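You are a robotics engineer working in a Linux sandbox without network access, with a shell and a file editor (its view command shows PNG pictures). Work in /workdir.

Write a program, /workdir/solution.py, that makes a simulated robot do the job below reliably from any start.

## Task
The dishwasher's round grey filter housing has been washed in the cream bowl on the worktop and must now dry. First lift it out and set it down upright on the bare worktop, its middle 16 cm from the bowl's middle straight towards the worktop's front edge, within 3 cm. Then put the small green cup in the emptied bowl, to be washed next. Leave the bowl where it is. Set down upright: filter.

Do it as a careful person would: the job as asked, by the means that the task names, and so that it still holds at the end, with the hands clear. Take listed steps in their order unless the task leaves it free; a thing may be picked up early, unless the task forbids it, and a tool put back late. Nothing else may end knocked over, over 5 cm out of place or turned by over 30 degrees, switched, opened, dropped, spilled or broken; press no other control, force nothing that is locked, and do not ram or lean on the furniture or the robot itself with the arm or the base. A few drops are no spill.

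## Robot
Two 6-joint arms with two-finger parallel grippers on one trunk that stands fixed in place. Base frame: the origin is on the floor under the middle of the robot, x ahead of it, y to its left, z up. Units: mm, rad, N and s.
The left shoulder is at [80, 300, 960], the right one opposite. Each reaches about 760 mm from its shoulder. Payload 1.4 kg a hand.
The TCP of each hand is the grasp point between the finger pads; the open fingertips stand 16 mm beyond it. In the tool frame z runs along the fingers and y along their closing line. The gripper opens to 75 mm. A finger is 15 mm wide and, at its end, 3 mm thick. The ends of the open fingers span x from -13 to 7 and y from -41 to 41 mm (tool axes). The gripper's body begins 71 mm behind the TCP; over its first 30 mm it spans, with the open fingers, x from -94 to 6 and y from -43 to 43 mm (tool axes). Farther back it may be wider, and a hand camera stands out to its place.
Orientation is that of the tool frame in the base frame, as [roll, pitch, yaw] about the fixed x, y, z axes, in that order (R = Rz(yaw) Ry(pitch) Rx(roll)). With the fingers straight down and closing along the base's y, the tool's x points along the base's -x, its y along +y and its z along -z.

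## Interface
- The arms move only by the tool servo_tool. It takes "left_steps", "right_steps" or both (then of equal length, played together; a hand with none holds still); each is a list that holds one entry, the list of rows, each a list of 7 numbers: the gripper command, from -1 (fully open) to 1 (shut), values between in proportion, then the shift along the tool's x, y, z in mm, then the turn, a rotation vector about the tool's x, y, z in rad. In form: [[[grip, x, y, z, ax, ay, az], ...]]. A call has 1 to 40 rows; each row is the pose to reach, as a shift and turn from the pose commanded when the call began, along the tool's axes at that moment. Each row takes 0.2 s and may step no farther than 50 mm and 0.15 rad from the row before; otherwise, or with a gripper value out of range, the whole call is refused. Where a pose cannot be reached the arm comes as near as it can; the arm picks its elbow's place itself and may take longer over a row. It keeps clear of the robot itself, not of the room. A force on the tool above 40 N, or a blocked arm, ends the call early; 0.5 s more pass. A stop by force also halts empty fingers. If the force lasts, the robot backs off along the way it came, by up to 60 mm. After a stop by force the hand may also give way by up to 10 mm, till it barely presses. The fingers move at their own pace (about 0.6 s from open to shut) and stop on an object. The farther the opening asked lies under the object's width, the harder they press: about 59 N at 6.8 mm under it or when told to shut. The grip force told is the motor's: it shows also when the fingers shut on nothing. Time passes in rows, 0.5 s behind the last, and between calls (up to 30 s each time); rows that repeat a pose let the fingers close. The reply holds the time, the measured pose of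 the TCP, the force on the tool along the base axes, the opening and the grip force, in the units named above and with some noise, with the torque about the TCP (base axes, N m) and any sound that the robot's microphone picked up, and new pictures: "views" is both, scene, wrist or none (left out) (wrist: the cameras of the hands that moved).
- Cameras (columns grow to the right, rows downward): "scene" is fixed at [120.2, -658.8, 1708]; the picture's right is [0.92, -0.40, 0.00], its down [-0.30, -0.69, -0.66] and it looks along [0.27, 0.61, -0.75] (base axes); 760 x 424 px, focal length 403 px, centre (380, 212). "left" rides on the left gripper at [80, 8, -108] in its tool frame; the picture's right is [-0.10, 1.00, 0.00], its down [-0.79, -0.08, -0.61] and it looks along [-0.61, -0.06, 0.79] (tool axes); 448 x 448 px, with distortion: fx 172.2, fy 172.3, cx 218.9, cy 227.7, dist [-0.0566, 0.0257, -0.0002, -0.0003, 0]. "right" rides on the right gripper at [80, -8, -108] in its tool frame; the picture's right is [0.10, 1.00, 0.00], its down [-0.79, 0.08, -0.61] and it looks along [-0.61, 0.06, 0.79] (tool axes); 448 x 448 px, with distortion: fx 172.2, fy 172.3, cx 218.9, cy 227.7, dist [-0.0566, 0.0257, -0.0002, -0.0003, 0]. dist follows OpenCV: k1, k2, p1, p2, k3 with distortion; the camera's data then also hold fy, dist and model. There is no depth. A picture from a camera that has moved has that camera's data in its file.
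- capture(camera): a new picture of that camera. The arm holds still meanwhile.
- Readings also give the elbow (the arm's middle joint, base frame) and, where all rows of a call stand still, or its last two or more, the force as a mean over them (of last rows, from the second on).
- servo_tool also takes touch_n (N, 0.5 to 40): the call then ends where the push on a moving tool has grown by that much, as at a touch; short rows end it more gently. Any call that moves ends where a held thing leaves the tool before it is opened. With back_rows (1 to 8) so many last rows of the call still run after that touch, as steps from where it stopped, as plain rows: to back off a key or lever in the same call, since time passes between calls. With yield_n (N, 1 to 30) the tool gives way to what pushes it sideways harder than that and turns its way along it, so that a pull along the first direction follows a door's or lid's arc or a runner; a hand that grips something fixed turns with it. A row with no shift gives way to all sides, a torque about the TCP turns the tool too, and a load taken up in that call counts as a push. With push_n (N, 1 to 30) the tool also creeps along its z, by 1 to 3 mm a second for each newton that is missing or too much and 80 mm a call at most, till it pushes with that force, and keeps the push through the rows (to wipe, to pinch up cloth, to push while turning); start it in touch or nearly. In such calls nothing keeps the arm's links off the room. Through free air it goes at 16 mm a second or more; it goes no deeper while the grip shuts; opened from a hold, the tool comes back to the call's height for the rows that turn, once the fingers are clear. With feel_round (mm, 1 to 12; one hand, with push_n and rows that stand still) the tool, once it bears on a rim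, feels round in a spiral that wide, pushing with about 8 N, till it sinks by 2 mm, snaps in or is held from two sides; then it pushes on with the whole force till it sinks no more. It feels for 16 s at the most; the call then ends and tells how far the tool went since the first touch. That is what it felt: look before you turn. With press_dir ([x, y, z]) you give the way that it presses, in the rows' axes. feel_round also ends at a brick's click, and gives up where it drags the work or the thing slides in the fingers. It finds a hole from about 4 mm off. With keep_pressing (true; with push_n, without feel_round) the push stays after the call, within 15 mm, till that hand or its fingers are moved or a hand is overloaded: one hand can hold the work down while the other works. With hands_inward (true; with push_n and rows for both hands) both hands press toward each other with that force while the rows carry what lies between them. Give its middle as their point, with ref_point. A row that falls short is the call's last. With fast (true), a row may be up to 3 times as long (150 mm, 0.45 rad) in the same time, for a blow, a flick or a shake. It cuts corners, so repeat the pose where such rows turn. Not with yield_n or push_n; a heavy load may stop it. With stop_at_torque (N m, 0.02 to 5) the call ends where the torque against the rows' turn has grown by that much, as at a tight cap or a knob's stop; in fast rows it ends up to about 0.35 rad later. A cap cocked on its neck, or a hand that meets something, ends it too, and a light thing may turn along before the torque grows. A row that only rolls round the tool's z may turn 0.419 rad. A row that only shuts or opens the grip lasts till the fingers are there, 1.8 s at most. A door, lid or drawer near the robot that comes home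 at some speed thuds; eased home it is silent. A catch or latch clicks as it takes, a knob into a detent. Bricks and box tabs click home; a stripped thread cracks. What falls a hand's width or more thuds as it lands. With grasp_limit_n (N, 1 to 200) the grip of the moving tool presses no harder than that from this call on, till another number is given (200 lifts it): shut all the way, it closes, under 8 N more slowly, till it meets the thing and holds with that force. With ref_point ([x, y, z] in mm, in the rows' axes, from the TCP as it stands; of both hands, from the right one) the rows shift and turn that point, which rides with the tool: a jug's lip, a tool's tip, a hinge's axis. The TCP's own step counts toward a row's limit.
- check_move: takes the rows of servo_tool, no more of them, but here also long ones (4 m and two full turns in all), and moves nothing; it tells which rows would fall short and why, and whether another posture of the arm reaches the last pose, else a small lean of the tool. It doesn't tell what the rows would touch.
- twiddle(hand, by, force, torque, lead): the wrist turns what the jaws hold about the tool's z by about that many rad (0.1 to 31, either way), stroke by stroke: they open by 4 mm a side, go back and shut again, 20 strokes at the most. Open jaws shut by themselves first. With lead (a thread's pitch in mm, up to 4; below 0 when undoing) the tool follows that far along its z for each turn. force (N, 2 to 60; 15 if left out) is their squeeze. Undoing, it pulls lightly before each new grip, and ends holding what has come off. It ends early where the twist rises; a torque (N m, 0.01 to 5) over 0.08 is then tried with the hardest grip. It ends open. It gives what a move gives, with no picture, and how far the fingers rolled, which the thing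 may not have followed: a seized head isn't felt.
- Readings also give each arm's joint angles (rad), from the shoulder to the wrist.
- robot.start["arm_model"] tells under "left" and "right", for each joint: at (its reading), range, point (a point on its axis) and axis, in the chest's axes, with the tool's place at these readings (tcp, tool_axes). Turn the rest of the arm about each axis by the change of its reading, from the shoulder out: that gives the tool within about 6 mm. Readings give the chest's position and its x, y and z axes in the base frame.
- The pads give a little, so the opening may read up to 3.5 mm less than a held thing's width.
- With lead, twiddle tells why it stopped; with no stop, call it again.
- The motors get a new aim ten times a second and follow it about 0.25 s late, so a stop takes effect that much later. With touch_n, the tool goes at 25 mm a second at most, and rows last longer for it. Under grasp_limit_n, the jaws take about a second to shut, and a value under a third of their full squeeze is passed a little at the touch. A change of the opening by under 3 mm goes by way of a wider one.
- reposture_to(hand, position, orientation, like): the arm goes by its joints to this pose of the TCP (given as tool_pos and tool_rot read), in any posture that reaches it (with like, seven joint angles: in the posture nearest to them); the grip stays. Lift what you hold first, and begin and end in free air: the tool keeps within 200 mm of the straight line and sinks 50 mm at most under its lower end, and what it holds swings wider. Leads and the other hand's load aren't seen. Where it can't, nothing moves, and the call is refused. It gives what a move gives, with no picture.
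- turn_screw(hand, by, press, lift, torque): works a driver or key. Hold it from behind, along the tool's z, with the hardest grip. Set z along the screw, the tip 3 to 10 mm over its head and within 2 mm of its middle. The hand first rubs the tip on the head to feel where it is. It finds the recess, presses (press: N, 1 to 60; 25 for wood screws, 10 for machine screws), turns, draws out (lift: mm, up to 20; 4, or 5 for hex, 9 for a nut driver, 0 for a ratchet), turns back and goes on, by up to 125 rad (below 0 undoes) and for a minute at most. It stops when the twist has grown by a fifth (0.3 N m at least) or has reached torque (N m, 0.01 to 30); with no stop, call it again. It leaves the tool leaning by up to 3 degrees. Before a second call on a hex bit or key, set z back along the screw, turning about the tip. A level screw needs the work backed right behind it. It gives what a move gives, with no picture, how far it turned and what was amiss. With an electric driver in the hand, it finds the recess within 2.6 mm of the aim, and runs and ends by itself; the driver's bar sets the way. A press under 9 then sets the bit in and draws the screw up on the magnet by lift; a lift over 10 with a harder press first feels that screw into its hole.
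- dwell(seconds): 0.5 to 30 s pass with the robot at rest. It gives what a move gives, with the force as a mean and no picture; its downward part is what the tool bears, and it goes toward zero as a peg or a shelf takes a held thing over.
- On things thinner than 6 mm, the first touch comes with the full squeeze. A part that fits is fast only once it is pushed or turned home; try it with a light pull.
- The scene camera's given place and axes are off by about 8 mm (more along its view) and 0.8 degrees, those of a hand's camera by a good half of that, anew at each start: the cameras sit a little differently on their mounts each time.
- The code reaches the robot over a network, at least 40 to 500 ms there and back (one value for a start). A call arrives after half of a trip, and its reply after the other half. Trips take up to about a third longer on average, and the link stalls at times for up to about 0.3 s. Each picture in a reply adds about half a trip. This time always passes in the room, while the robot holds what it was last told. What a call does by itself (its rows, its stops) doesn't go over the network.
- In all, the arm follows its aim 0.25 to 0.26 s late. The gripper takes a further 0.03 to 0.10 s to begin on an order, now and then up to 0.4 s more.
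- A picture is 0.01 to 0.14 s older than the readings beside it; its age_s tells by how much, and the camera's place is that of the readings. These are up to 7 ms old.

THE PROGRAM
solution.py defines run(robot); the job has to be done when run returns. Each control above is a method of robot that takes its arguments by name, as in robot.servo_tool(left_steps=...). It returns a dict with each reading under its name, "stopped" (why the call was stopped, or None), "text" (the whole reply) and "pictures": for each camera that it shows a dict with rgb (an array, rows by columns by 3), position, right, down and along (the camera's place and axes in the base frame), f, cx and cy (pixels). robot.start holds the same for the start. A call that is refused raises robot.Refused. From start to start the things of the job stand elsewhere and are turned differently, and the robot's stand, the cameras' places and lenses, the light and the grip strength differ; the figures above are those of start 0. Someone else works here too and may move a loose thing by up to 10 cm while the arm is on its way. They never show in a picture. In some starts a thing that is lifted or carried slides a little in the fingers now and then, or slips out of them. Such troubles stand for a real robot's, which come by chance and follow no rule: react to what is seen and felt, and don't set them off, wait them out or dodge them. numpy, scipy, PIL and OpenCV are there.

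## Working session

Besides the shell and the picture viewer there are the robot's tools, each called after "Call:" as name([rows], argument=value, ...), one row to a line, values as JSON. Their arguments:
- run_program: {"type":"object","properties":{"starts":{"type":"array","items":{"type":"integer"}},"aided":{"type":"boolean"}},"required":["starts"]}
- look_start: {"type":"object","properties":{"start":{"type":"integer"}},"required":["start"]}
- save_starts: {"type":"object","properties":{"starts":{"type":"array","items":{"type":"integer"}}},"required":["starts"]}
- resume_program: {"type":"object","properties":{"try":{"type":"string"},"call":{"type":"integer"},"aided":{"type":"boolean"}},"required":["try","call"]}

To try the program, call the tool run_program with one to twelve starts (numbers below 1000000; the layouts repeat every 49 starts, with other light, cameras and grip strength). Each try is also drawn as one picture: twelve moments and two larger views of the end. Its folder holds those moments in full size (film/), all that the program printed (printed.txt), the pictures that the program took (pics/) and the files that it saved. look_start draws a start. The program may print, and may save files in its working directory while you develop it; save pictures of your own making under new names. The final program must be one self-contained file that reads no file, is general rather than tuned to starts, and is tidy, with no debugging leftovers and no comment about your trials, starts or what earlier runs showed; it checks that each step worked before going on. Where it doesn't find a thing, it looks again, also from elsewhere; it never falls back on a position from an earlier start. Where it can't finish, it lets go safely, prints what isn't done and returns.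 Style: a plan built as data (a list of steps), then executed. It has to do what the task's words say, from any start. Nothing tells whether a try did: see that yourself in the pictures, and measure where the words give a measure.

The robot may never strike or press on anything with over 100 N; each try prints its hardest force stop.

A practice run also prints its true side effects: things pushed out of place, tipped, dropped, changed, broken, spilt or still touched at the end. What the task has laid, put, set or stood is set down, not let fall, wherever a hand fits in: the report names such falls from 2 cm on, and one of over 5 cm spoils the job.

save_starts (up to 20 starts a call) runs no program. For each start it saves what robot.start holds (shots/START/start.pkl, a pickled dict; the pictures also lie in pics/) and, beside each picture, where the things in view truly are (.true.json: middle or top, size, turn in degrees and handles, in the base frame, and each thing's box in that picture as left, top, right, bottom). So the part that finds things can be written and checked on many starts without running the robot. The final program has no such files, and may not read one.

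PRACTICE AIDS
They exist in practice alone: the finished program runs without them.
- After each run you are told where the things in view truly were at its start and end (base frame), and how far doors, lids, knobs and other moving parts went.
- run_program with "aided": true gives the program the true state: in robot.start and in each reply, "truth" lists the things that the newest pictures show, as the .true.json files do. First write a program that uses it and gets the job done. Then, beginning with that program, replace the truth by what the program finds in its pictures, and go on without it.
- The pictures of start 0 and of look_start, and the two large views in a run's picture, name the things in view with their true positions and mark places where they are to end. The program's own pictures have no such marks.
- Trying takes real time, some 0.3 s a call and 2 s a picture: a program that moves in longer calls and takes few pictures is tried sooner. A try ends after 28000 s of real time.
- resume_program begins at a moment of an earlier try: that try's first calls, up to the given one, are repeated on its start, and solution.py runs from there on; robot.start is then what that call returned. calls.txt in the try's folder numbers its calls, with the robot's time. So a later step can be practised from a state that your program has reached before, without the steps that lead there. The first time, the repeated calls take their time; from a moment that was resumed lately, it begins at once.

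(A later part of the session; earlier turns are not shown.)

View /workdir/runs/032_start201/film.png

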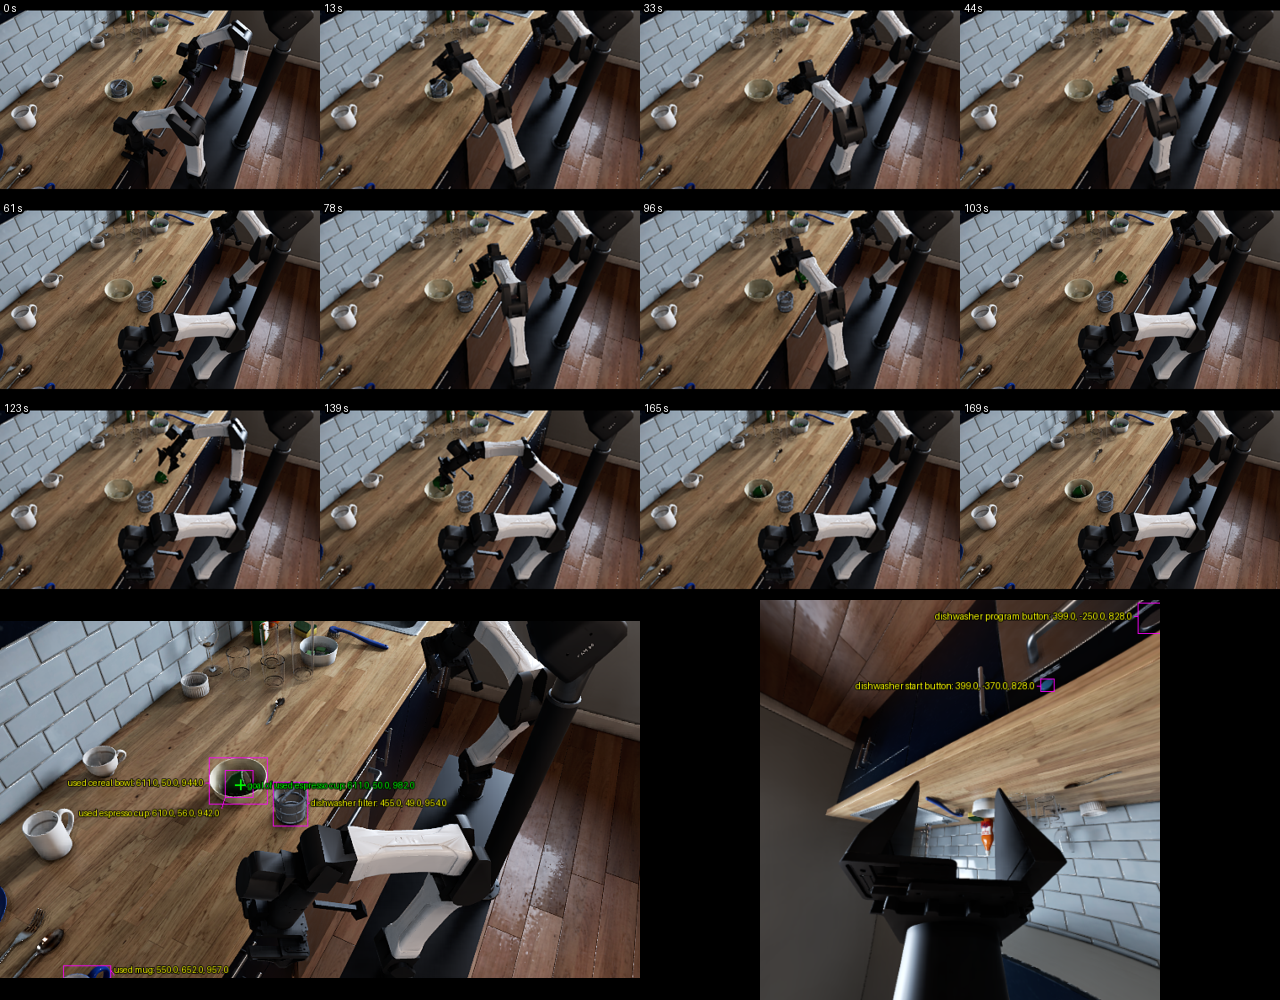

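Call:
run_program(starts=[315,317,319,321,323,325,327,329,331,332,343,344])

```text
start 315: the program ran to its end; ended at 423 s after 197 calls; force stops 0; side effects: none; picture: runs/033_start315/film.png
truly, at the start (base frame, mm): dishwasher filter middle [620.0, 170.0, 968.0], turned -90.0 degrees; kitchen unit worktop top [689.0, 233.0, 910.0], turned -90.0 degrees; used espresso cup middle [613.0, -67.0, 938.0], turned -153.0 degrees; used cereal bowl middle [620.0, 170.0, 944.0], turned -90.0 degrees; dishwasher program button middle [349.0, -200.0, 828.0], slid to -0.0 (shut 0.0, open 3.0); dishwasher power button middle [349.0, 10.0, 828.0], slid to -0.0 (shut 0.0, open 3.0)
truly, at the end (base frame, mm): dishwasher filter middle [462.0, 170.0, 954.0], turned -98.0 degrees; kitchen unit worktop top [689.0, 233.0, 910.0], turned -90.0 degrees; used espresso cup middle [621.0, 169.0, 941.0], turned 67.0 degrees; used cereal bowl middle [620.0, 171.0, 944.0], turned -90.0 degrees; dishwasher start button middle [349.0, -320.0, 828.0], slid to -0.0 (shut 0.0, open 3.0); used mug middle [500.0, 702.0, 957.0], turned -90.0 degrees
truly, parts that move: dishwasher program button slides from 0 (shut) to 3 (open) mm: -0 at the start, -0 to -0 on the way, -0 at the end; dishwasher power button slides from 0 (shut) to 3 (open) mm: -0 at the start, -0 to -0 on the way, -0 at the end; cutlery drawer slides from 0 (shut) to 420 (open) mm: 0 at the start, 0 to 0 on the way, 0 at the end; dishwasher start button slides from 0 (shut) to 3 (open) mm: -0 at the start, -0 to -0 on the way, -0 at the end
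Setback: the left arm stopped short: stopped in row 10 (left hand): the held thing left the tool; the commanded pose is now the measured one
Setback: the left arm stopped short: stopped in row 12 (left hand): the held thing left the tool; the commanded pose is now the measured one
Setback: the left arm stopped short: stopped in row 19 (left hand): the held thing left the tool; the commanded pose is now the measured one
Done.

start 317: the program ran to its end; ended at 119 s after 72 calls; force stops 0; side effects: none; picture: runs/033_start317/film.png
truly, at the start (base frame, mm): dishwasher filter middle [575.0, 100.0, 968.0], turned -90.0 degrees; kitchen unit worktop top [689.0, 233.0, 910.0], turned -90.0 degrees; used espresso cup middle [477.0, -211.0, 938.0], turned 69.0 degrees; used cereal bowl middle [575.0, 100.0, 944.0], turned -90.0 degrees; dishwasher start button middle [349.0, -320.0, 828.0], slid to -0.0 (shut 0.0, open 3.0); dishwasher program button middle [349.0, -200.0, 828.0], slid to -0.0 (shut 0.0, open 3.0); dishwasher power button middle [349.0, 10.0, 828.0], slid to -0.0 (shut 0.0, open 3.0)
truly, at the end (base frame, mm): dishwasher filter middle [421.0, 101.0, 954.0], turned -91.0 degrees; kitchen unit worktop top [689.0, 233.0, 910.0], turned -90.0 degrees; used espresso cup middle [576.0, 118.0, 946.0], turned 92.0 degrees; used cereal bowl middle [575.0, 100.0, 944.0], turned -90.0 degrees; dishwasher start button middle [349.0, -320.0, 828.0], slid to -0.0 (shut 0.0, open 3.0); used mug middle [500.0, 702.0, 957.0], turned -90.0 degrees
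truly, parts that move: dishwasher start button slides from 0 (shut) to 3 (open) mm: -0 at the start, -0 to -0 on the way, -0 at the end; dishwasher program button slides from 0 (shut) to 3 (open) mm: -0 at the start, -0 to -0 on the way, -0 at the end; dishwasher power button slides from 0 (shut) to 3 (open) mm: -0 at the start, -0 to -0 on the way, -0 at the end
Done.

start 319: the program ran to its end; ended at 141 s after 81 calls; force stops 0; side effects: none; picture: runs/033_start319/film.png
truly, at the start (base frame, mm): dishwasher filter middle [568.0, 150.0, 968.0], turned -90.0 degrees; kitchen unit worktop top [689.0, 283.0, 910.0], turned -90.0 degrees; used espresso cup middle [403.0, -156.0, 938.0], turned -156.0 degrees; used cereal bowl middle [568.0, 150.0, 944.0], turned -90.0 degrees; dishwasher start button middle [349.0, -270.0, 828.0], slid to -0.0 (shut 0.0, open 3.0); dishwasher program button middle [349.0, -150.0, 828.0], slid to -0.0 (shut 0.0, open 3.0)
truly, at the end (base frame, mm): dishwasher filter middle [416.0, 151.0, 954.0], turned -101.0 degrees; kitchen unit worktop top [689.0, 283.0, 910.0], turned -90.0 degrees; used espresso cup middle [561.0, 156.0, 946.0], turned -176.0 degrees; used cereal bowl middle [568.0, 150.0, 944.0], turned -90.0 degrees; dishwasher start button middle [349.0, -270.0, 828.0], slid to -0.0 (shut 0.0, open 3.0); used mug middle [500.0, 752.0, 957.0], turned -90.0 degrees
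truly, parts that move: dishwasher start button slides from 0 (shut) to 3 (open) mm: -0 at the start, -0 to -0 on the way, -0 at the end; dishwasher program button slides from 0 (shut) to 3 (open) mm: -0 at the start, -0 to -0 on the way, -0 at the end
Done.

start 321: the program ran to its end; ended at 187 s after 104 calls; force stops 0; side effects: none; picture: runs/033_start321/film.png
truly, at the start (base frame, mm): dishwasher filter middle [620.0, 63.0, 968.0], turned -90.0 degrees; kitchen unit worktop top [689.0, 283.0, 910.0], turned -90.0 degrees; used espresso cup middle [532.0, -113.0, 938.0], turned 57.0 degrees; used cereal bowl middle [620.0, 63.0, 944.0], turned -90.0 degrees; dishwasher start button middle [349.0, -270.0, 828.0], slid to -0.0 (shut 0.0, open 3.0); dishwasher power button middle [349.0, 60.0, 828.0], slid to -0.0 (shut 0.0, open 3.0); dishwasher program button middle [349.0, -150.0, 828.0], slid to -0.0 (shut 0.0, open 3.0)
truly, at the end (base frame, mm): dishwasher filter middle [462.0, 60.0, 954.0], turned -101.0 degrees; kitchen unit worktop top [689.0, 283.0, 910.0], turned -90.0 degrees; used espresso cup middle [633.0, 68.0, 946.0], turned 14.0 degrees; used cereal bowl middle [620.0, 63.0, 944.0], turned -90.0 degrees; dishwasher start button middle [349.0, -270.0, 828.0], slid to -0.0 (shut 0.0, open 3.0); used mug middle [500.0, 752.0, 957.0], turned -90.0 degrees
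truly, parts that move: dishwasher start button slides from 0 (shut) to 3 (open) mm: -0 at the start, -0 to -0 on the way, -0 at the end; dishwasher power button slides from 0 (shut) to 3 (open) mm: -0 at the start, -0 to -0 on the way, -0 at the end; dishwasher program button slides from 0 (shut) to 3 (open) mm: -0 at the start, -0 to -0 on the way, -0 at the end
Setback: the right arm stopped short: stopped in row 13 (right hand): the held thing left the tool; the commanded pose is now the measured one
Done.

start 323: the program ran to its end; ended at 182 s after 103 calls; force stops 0; side effects: none; picture: runs/033_start323/film.png
truly, at the start (base frame, mm): dishwasher filter middle [626.0, 200.0, 968.0], turned -90.0 degrees; kitchen unit worktop top [739.0, 333.0, 910.0], turned -90.0 degrees; used espresso cup middle [501.0, -205.0, 938.0], turned 34.0 degrees; used cereal bowl middle [626.0, 200.0, 944.0], turned -90.0 degrees; dishwasher start button middle [399.0, -220.0, 828.0], slid to -0.0 (shut 0.0, open 3.0); dishwasher power button middle [399.0, 110.0, 828.0], slid to -0.0 (shut 0.0, open 3.0); dishwasher program button middle [399.0, -100.0, 828.0], slid to -0.0 (shut 0.0, open 3.0); used teaspoon middle [715.0, -160.0, 917.0], turned -82.0 degrees; kitchen unit cupboard door middle [429.0, -502.0, 510.0], turned to 0.0 degrees (shut 0.0, open 94.0)
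truly, at the end (base frame, mm): dishwasher filter middle [470.0, 198.0, 954.0], turned -99.0 degrees; kitchen unit worktop top [739.0, 333.0, 910.0], turned -90.0 degrees; used espresso cup middle [636.0, 212.0, 946.0], turned 15.0 degrees; used cereal bowl middle [626.0, 200.0, 944.0], turned -90.0 degrees; dishwasher start button middle [399.0, -220.0, 828.0], slid to -0.0 (shut 0.0, open 3.0)
truly, parts that move: dishwasher start button slides from 0 (shut) to 3 (open) mm: -0 at the start, -0 to -0 on the way, -0 at the end; dishwasher power button slides from 0 (shut) to 3 (open) mm: -0 at the start, -0 to -0 on the way, -0 at the end; dishwasher program button slides from 0 (shut) to 3 (open) mm: -0 at the start, -0 to -0 on the way, -0 at the end; kitchen unit cupboard door turns from 0 (shut) to 94 (open) degrees: 0 at the start, 0 to 0 on the way, 0 at the end
Setback: the right arm stopped short: stopped in row 12 (right hand): the held thing left the tool; the commanded pose is now the measured one
Done.

start 325: the program ran to its end; ended at 121 s after 77 calls; force stops 0; side effects: none; picture: runs/033_start325/film.png
truly, at the start (base frame, mm): dishwasher filter middle [670.0, 178.0, 968.0], turned -90.0 degrees; used espresso cup middle [432.0, -87.0, 938.0], turned -9.0 degrees; used cereal bowl middle [670.0, 178.0, 944.0], turned -90.0 degrees; dishwasher start button middle [399.0, -320.0, 828.0], slid to -0.0 (shut 0.0, open 3.0); dishwasher power button middle [399.0, 10.0, 828.0], slid to -0.0 (shut 0.0, open 3.0); used teaspoon middle [715.0, -260.0, 917.0], turned -82.0 degrees; cutlery drawer middle [651.0, 504.0, 751.0], slid to 0.0 (shut 0.0, open 420.0)
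truly, at the end (base frame, mm): dishwasher filter middle [514.0, 174.0, 954.0], turned -100.0 degrees; kitchen unit worktop top [739.0, 233.0, 910.0], turned -90.0 degrees; used espresso cup middle [687.0, 179.0, 946.0], turned -6.0 degrees; used cereal bowl middle [670.0, 178.0, 944.0], turned -90.0 degrees; dishwasher start button middle [399.0, -320.0, 828.0], slid to -0.0 (shut 0.0, open 3.0); used mug middle [550.0, 702.0, 957.0], turned -90.0 degrees
truly, parts that move: dishwasher start button slides from 0 (shut) to 3 (open) mm: -0 at the start, -0 to -0 on the way, -0 at the end; dishwasher power button slides from 0 (shut) to 3 (open) mm: -0 at the start, -0 to -0 on the way, -0 at the end; cutlery drawer slides from 0 (shut) to 420 (open) mm: 0 at the start, 0 to 0 on the way, 0 at the end; dishwasher program button slides from 0 (shut) to 3 (open) mm: -0 at the start, -0 to -0 on the way, -0 at the end
Done.

start 327: the program ran to its end; ended at 204 s after 117 calls; force stops 0; side effects: none; picture: runs/033_start327/film.png
truly, at the start (base frame, mm): dishwasher filter middle [711.0, 250.0, 968.0], turned -90.0 degrees; used espresso cup middle [538.0, -197.0, 938.0], turned -146.0 degrees; used cereal bowl middle [711.0, 250.0, 944.0], turned -90.0 degrees; dishwasher start button middle [349.0, -170.0, 828.0], slid to -0.0 (shut 0.0, open 3.0); dishwasher program button middle [349.0, -50.0, 828.0], slid to -0.0 (shut 0.0, open 3.0)
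truly, at the end (base frame, mm): dishwasher filter middle [553.0, 247.0, 954.0], turned -91.0 degrees; used espresso cup middle [704.0, 254.0, 946.0], turned -169.0 degrees; used cereal bowl middle [711.0, 250.0, 944.0], turned -90.0 degrees
truly, parts that move: dishwasher start button slides from 0 (shut) to 3 (open) mm: -0 at the start, -0 to -0 on the way, -0 at the end; dishwasher program button slides from 0 (shut) to 3 (open) mm: -0 at the start, -0 to -0 on the way, -0 at the end
Done.

start 329: the program ran to its end; ended at 159 s after 78 calls; force stops 0; side effects: none; picture: runs/033_start329/film.png
truly, at the start (base frame, mm): dishwasher filter middle [652.0, 150.0, 968.0], turned -90.0 degrees; kitchen unit worktop top [689.0, 283.0, 910.0], turned -90.0 degrees; used espresso cup middle [448.0, -92.0, 938.0], turned -13.0 degrees; used cereal bowl middle [652.0, 150.0, 944.0], turned -90.0 degrees; dishwasher start button middle [349.0, -270.0, 828.0], slid to -0.0 (shut 0.0, open 3.0); dishwasher power button middle [349.0, 60.0, 828.0], slid to -0.0 (shut 0.0, open 3.0); dishwasher program button middle [349.0, -150.0, 828.0], slid to -0.0 (shut 0.0, open 3.0); tall beer glass middle [685.0, -440.0, 1032.0], turned -90.0 degrees; detergent tablet middle [657.0, -582.0, 921.0], turned -90.0 degrees
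truly, at the end (base frame, mm): dishwasher filter middle [495.0, 147.0, 954.0], turned -86.0 degrees; kitchen unit worktop top [689.0, 283.0, 910.0], turned -90.0 degrees; used espresso cup middle [665.0, 142.0, 946.0], turned -8.0 degrees; used cereal bowl middle [652.0, 150.0, 944.0], turned -90.0 degrees; dishwasher start button middle [349.0, -270.0, 828.0], slid to -0.0 (shut 0.0, open 3.0); tall beer glass middle [685.0, -440.0, 1032.0], turned -90.0 degrees
truly, parts that move: dishwasher start button slides from 0 (shut) to 3 (open) mm: -0 at the start, -0 to -0 on the way, -0 at the end; dishwasher power button slides from 0 (shut) to 3 (open) mm: -0 at the start, -0 to -0 on the way, -0 at the end; dishwasher program button slides from 0 (shut) to 3 (open) mm: -0 at the start, -0 to -0 on the way, -0 at the end
Done.

start 331: the program ran to its end; ended at 136 s after 76 calls; force stops 0; side effects: none; picture: runs/033_start331/film.png
truly, at the start (base frame, mm): dishwasher filter middle [683.0, 150.0, 968.0], turned -90.0 degrees; kitchen unit worktop top [689.0, 283.0, 910.0], turned -90.0 degrees; used espresso cup middle [463.0, -163.0, 938.0], turned -71.0 degrees; used cereal bowl middle [683.0, 150.0, 944.0], turned -90.0 degrees; dishwasher start button middle [349.0, -270.0, 828.0], slid to -0.0 (shut 0.0, open 3.0); dishwasher power button middle [349.0, 60.0, 828.0], slid to -0.0 (shut 0.0, open 3.0); dishwasher program button middle [349.0, -150.0, 828.0], slid to -0.0 (shut 0.0, open 3.0); tall beer glass middle [685.0, -440.0, 1032.0], turned -90.0 degrees
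truly, at the end (base frame, mm): dishwasher filter middle [525.0, 149.0, 954.0], turned -98.0 degrees; kitchen unit worktop top [689.0, 283.0, 910.0], turned -90.0 degrees; used espresso cup middle [687.0, 144.0, 946.0], turned -55.0 degrees; used cereal bowl middle [683.0, 150.0, 944.0], turned -90.0 degrees; dishwasher start button middle [349.0, -270.0, 828.0], slid to -0.0 (shut 0.0, open 3.0); used mug middle [500.0, 752.0, 957.0], turned -90.0 degrees; tall beer glass middle [685.0, -440.0, 1032.0], turned -90.0 degrees
truly, parts that move: dishwasher start button slides from 0 (shut) to 3 (open) mm: -0 at the start, -0 to -0 on the way, -0 at the end; dishwasher power button slides from 0 (shut) to 3 (open) mm: -0 at the start, -0 to -0 on the way, -0 at the end; dishwasher program button slides from 0 (shut) to 3 (open) mm: -0 at the start, -0 to -0 on the way, -0 at the end
Done.

start 332: the program ran to its end; ended at 145 s after 77 calls; force stops 0; side effects: none; picture: runs/033_start332/film.png
truly, at the start (base frame, mm): dishwasher filter middle [670.0, 138.0, 968.0], turned -90.0 degrees; kitchen unit worktop top [739.0, 333.0, 910.0], turned -90.0 degrees; used espresso cup middle [490.0, -162.0, 938.0], turned -133.0 degrees; used cereal bowl middle [670.0, 138.0, 944.0], turned -90.0 degrees; dishwasher power button middle [399.0, 110.0, 828.0], slid to -0.0 (shut 0.0, open 3.0); dishwasher program button middle [399.0, -100.0, 828.0], slid to -0.0 (shut 0.0, open 3.0); used teaspoon middle [715.0, -160.0, 917.0], turned -82.0 degrees; kitchen unit cupboard door middle [429.0, -502.0, 510.0], turned to 0.0 degrees (shut 0.0, open 94.0)
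truly, at the end (base frame, mm): dishwasher filter middle [515.0, 136.0, 954.0], turned -90.0 degrees; kitchen unit worktop top [739.0, 333.0, 910.0], turned -90.0 degrees; used espresso cup middle [684.0, 125.0, 946.0], turned -83.0 degrees; used cereal bowl middle [670.0, 138.0, 944.0], turned -90.0 degrees; dishwasher start button middle [399.0, -220.0, 828.0], slid to -0.0 (shut 0.0, open 3.0)
truly, parts that move: dishwasher power button slides from 0 (shut) to 3 (open) mm: -0 at the start, -0 to -0 on the way, -0 at the end; dishwasher program button slides from 0 (shut) to 3 (open) mm: -0 at the start, -0 to -0 on the way, -0 at the end; kitchen unit cupboard door turns from 0 (shut) to 94 (open) degrees: 0 at the start, 0 to 0 on the way, 0 at the end; dishwasher start button slides from 0 (shut) to 3 (open) mm: -0 at the start, -0 to -0 on the way, -0 at the end
Done.

start 343: the program ran to its end; ended at 260 s after 146 calls; force stops 0; side effects: none; picture: runs/033_start343/film.png
truly, at the start (base frame, mm): dishwasher filter middle [585.0, 50.0, 968.0], turned -90.0 degrees; kitchen unit worktop top [689.0, 183.0, 910.0], turned -90.0 degrees; used espresso cup middle [550.0, -202.0, 938.0], turned -85.0 degrees; used cereal bowl middle [585.0, 50.0, 944.0], turned -90.0 degrees; dishwasher start button middle [349.0, -370.0, 828.0], slid to -0.0 (shut 0.0, open 3.0); dishwasher program button middle [349.0, -250.0, 828.0], slid to -0.0 (shut 0.0, open 3.0); dishwasher power button middle [349.0, -40.0, 828.0], slid to -0.0 (shut 0.0, open 3.0); used mug middle [500.0, 652.0, 957.0], turned -90.0 degrees; cutlery drawer middle [601.0, 454.0, 751.0], slid to 0.0 (shut 0.0, open 420.0)
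truly, at the end (base frame, mm): dishwasher filter middle [429.0, 48.0, 954.0], turned -100.0 degrees; kitchen unit worktop top [689.0, 183.0, 910.0], turned -90.0 degrees; used espresso cup middle [590.0, 38.0, 946.0], turned -92.0 degrees; used cereal bowl middle [585.0, 50.0, 944.0], turned -90.0 degrees; dishwasher start button middle [349.0, -370.0, 828.0], slid to -0.0 (shut 0.0, open 3.0); used mug middle [500.0, 652.0, 957.0], turned -90.0 degrees
truly, parts that move: dishwasher start button slides from 0 (shut) to 3 (open) mm: -0 at the start, -0 to -0 on the way, -0 at the end; dishwasher program button slides from 0 (shut) to 3 (open) mm: -0 at the start, -0 to -0 on the way, -0 at the end; dishwasher power button slides from 0 (shut) to 3 (open) mm: -0 at the start, -0 to -0 on the way, -0 at the end; cutlery drawer slides from 0 (shut) to 420 (open) mm: 0 at the start, 0 to 0 on the way, 0 at the end
Setback: the right arm stopped short: stopped in row 13 (right hand): the held thing left the tool; the commanded pose is now the measured one
Setback: the right arm stopped short: stopped in row 14 (right hand): the held thing left the tool; the commanded pose is now the measured one
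Setback: the right arm stopped short: stopped in row 10 (right hand): the held thing left the tool; the commanded pose is now the measured one
Done.

start 344: the program ran to its end; ended at 124 s after 79 calls; force stops 0; side effects: none; picture: runs/033_start344/film.png
truly, at the start (base frame, mm): dishwasher filter middle [546.0, 150.0, 968.0], turned -90.0 degrees; kitchen unit worktop top [689.0, 283.0, 910.0], turned -90.0 degrees; used espresso cup middle [533.0, -144.0, 938.0], turned 172.0 degrees; used cereal bowl middle [546.0, 150.0, 944.0], turned -90.0 degrees; dishwasher start button middle [349.0, -270.0, 828.0], slid to -0.0 (shut 0.0, open 3.0); dishwasher power button middle [349.0, 60.0, 828.0], slid to -0.0 (shut 0.0, open 3.0); dishwasher program button middle [349.0, -150.0, 828.0], slid to -0.0 (shut 0.0, open 3.0); tall beer glass middle [685.0, -440.0, 1032.0], turned -90.0 degrees
truly, at the end (base frame, mm): dishwasher filter middle [391.0, 152.0, 954.0], turned -102.0 degrees; kitchen unit worktop top [689.0, 283.0, 910.0], turned -90.0 degrees; used espresso cup middle [546.0, 147.0, 946.0], turned -160.0 degrees; used cereal bowl middle [546.0, 150.0, 944.0], turned -90.0 degrees; dishwasher start button middle [349.0, -270.0, 828.0], slid to -0.0 (shut 0.0, open 3.0); used mug middle [500.0, 752.0, 957.0], turned -90.0 degrees
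truly, parts that move: dishwasher start button slides from 0 (shut) to 3 (open) mm: -0 at the start, -0 to -0 on the way, -0 at the end; dishwasher power button slides from 0 (shut) to 3 (open) mm: -0 at the start, -0 to -0 on the way, -0 at the end; dishwasher program button slides from 0 (shut) to 3 (open) mm: -0 at the start, -0 to -0 on the way, -0 at the end
Done.
```

```bash
cd /workdir && (cat src/*.py | cmp - solution.py && echo "solution.py == built sources"); wc -l solution.py; python -m py_compile solution.py && echo compiles; grep -nE "open\(|pickle|imread|imwrite|truth|np\.load|np\.save" solution.py; ls -la solution.py; ls -dt */ | head; ls -t runs 2>/dev/null | head -5
```

```text
solution.py == built sources
1376 solution.py
compiles
-rw-r--r-- 1 agent agent 67066 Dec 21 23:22 solution.py
__pycache__/
runs/
src_025/
src_020/
shots/
view/
src/
pics/
start0/
033_start315
033_start343
033_start323
033_start327
033_start321
```

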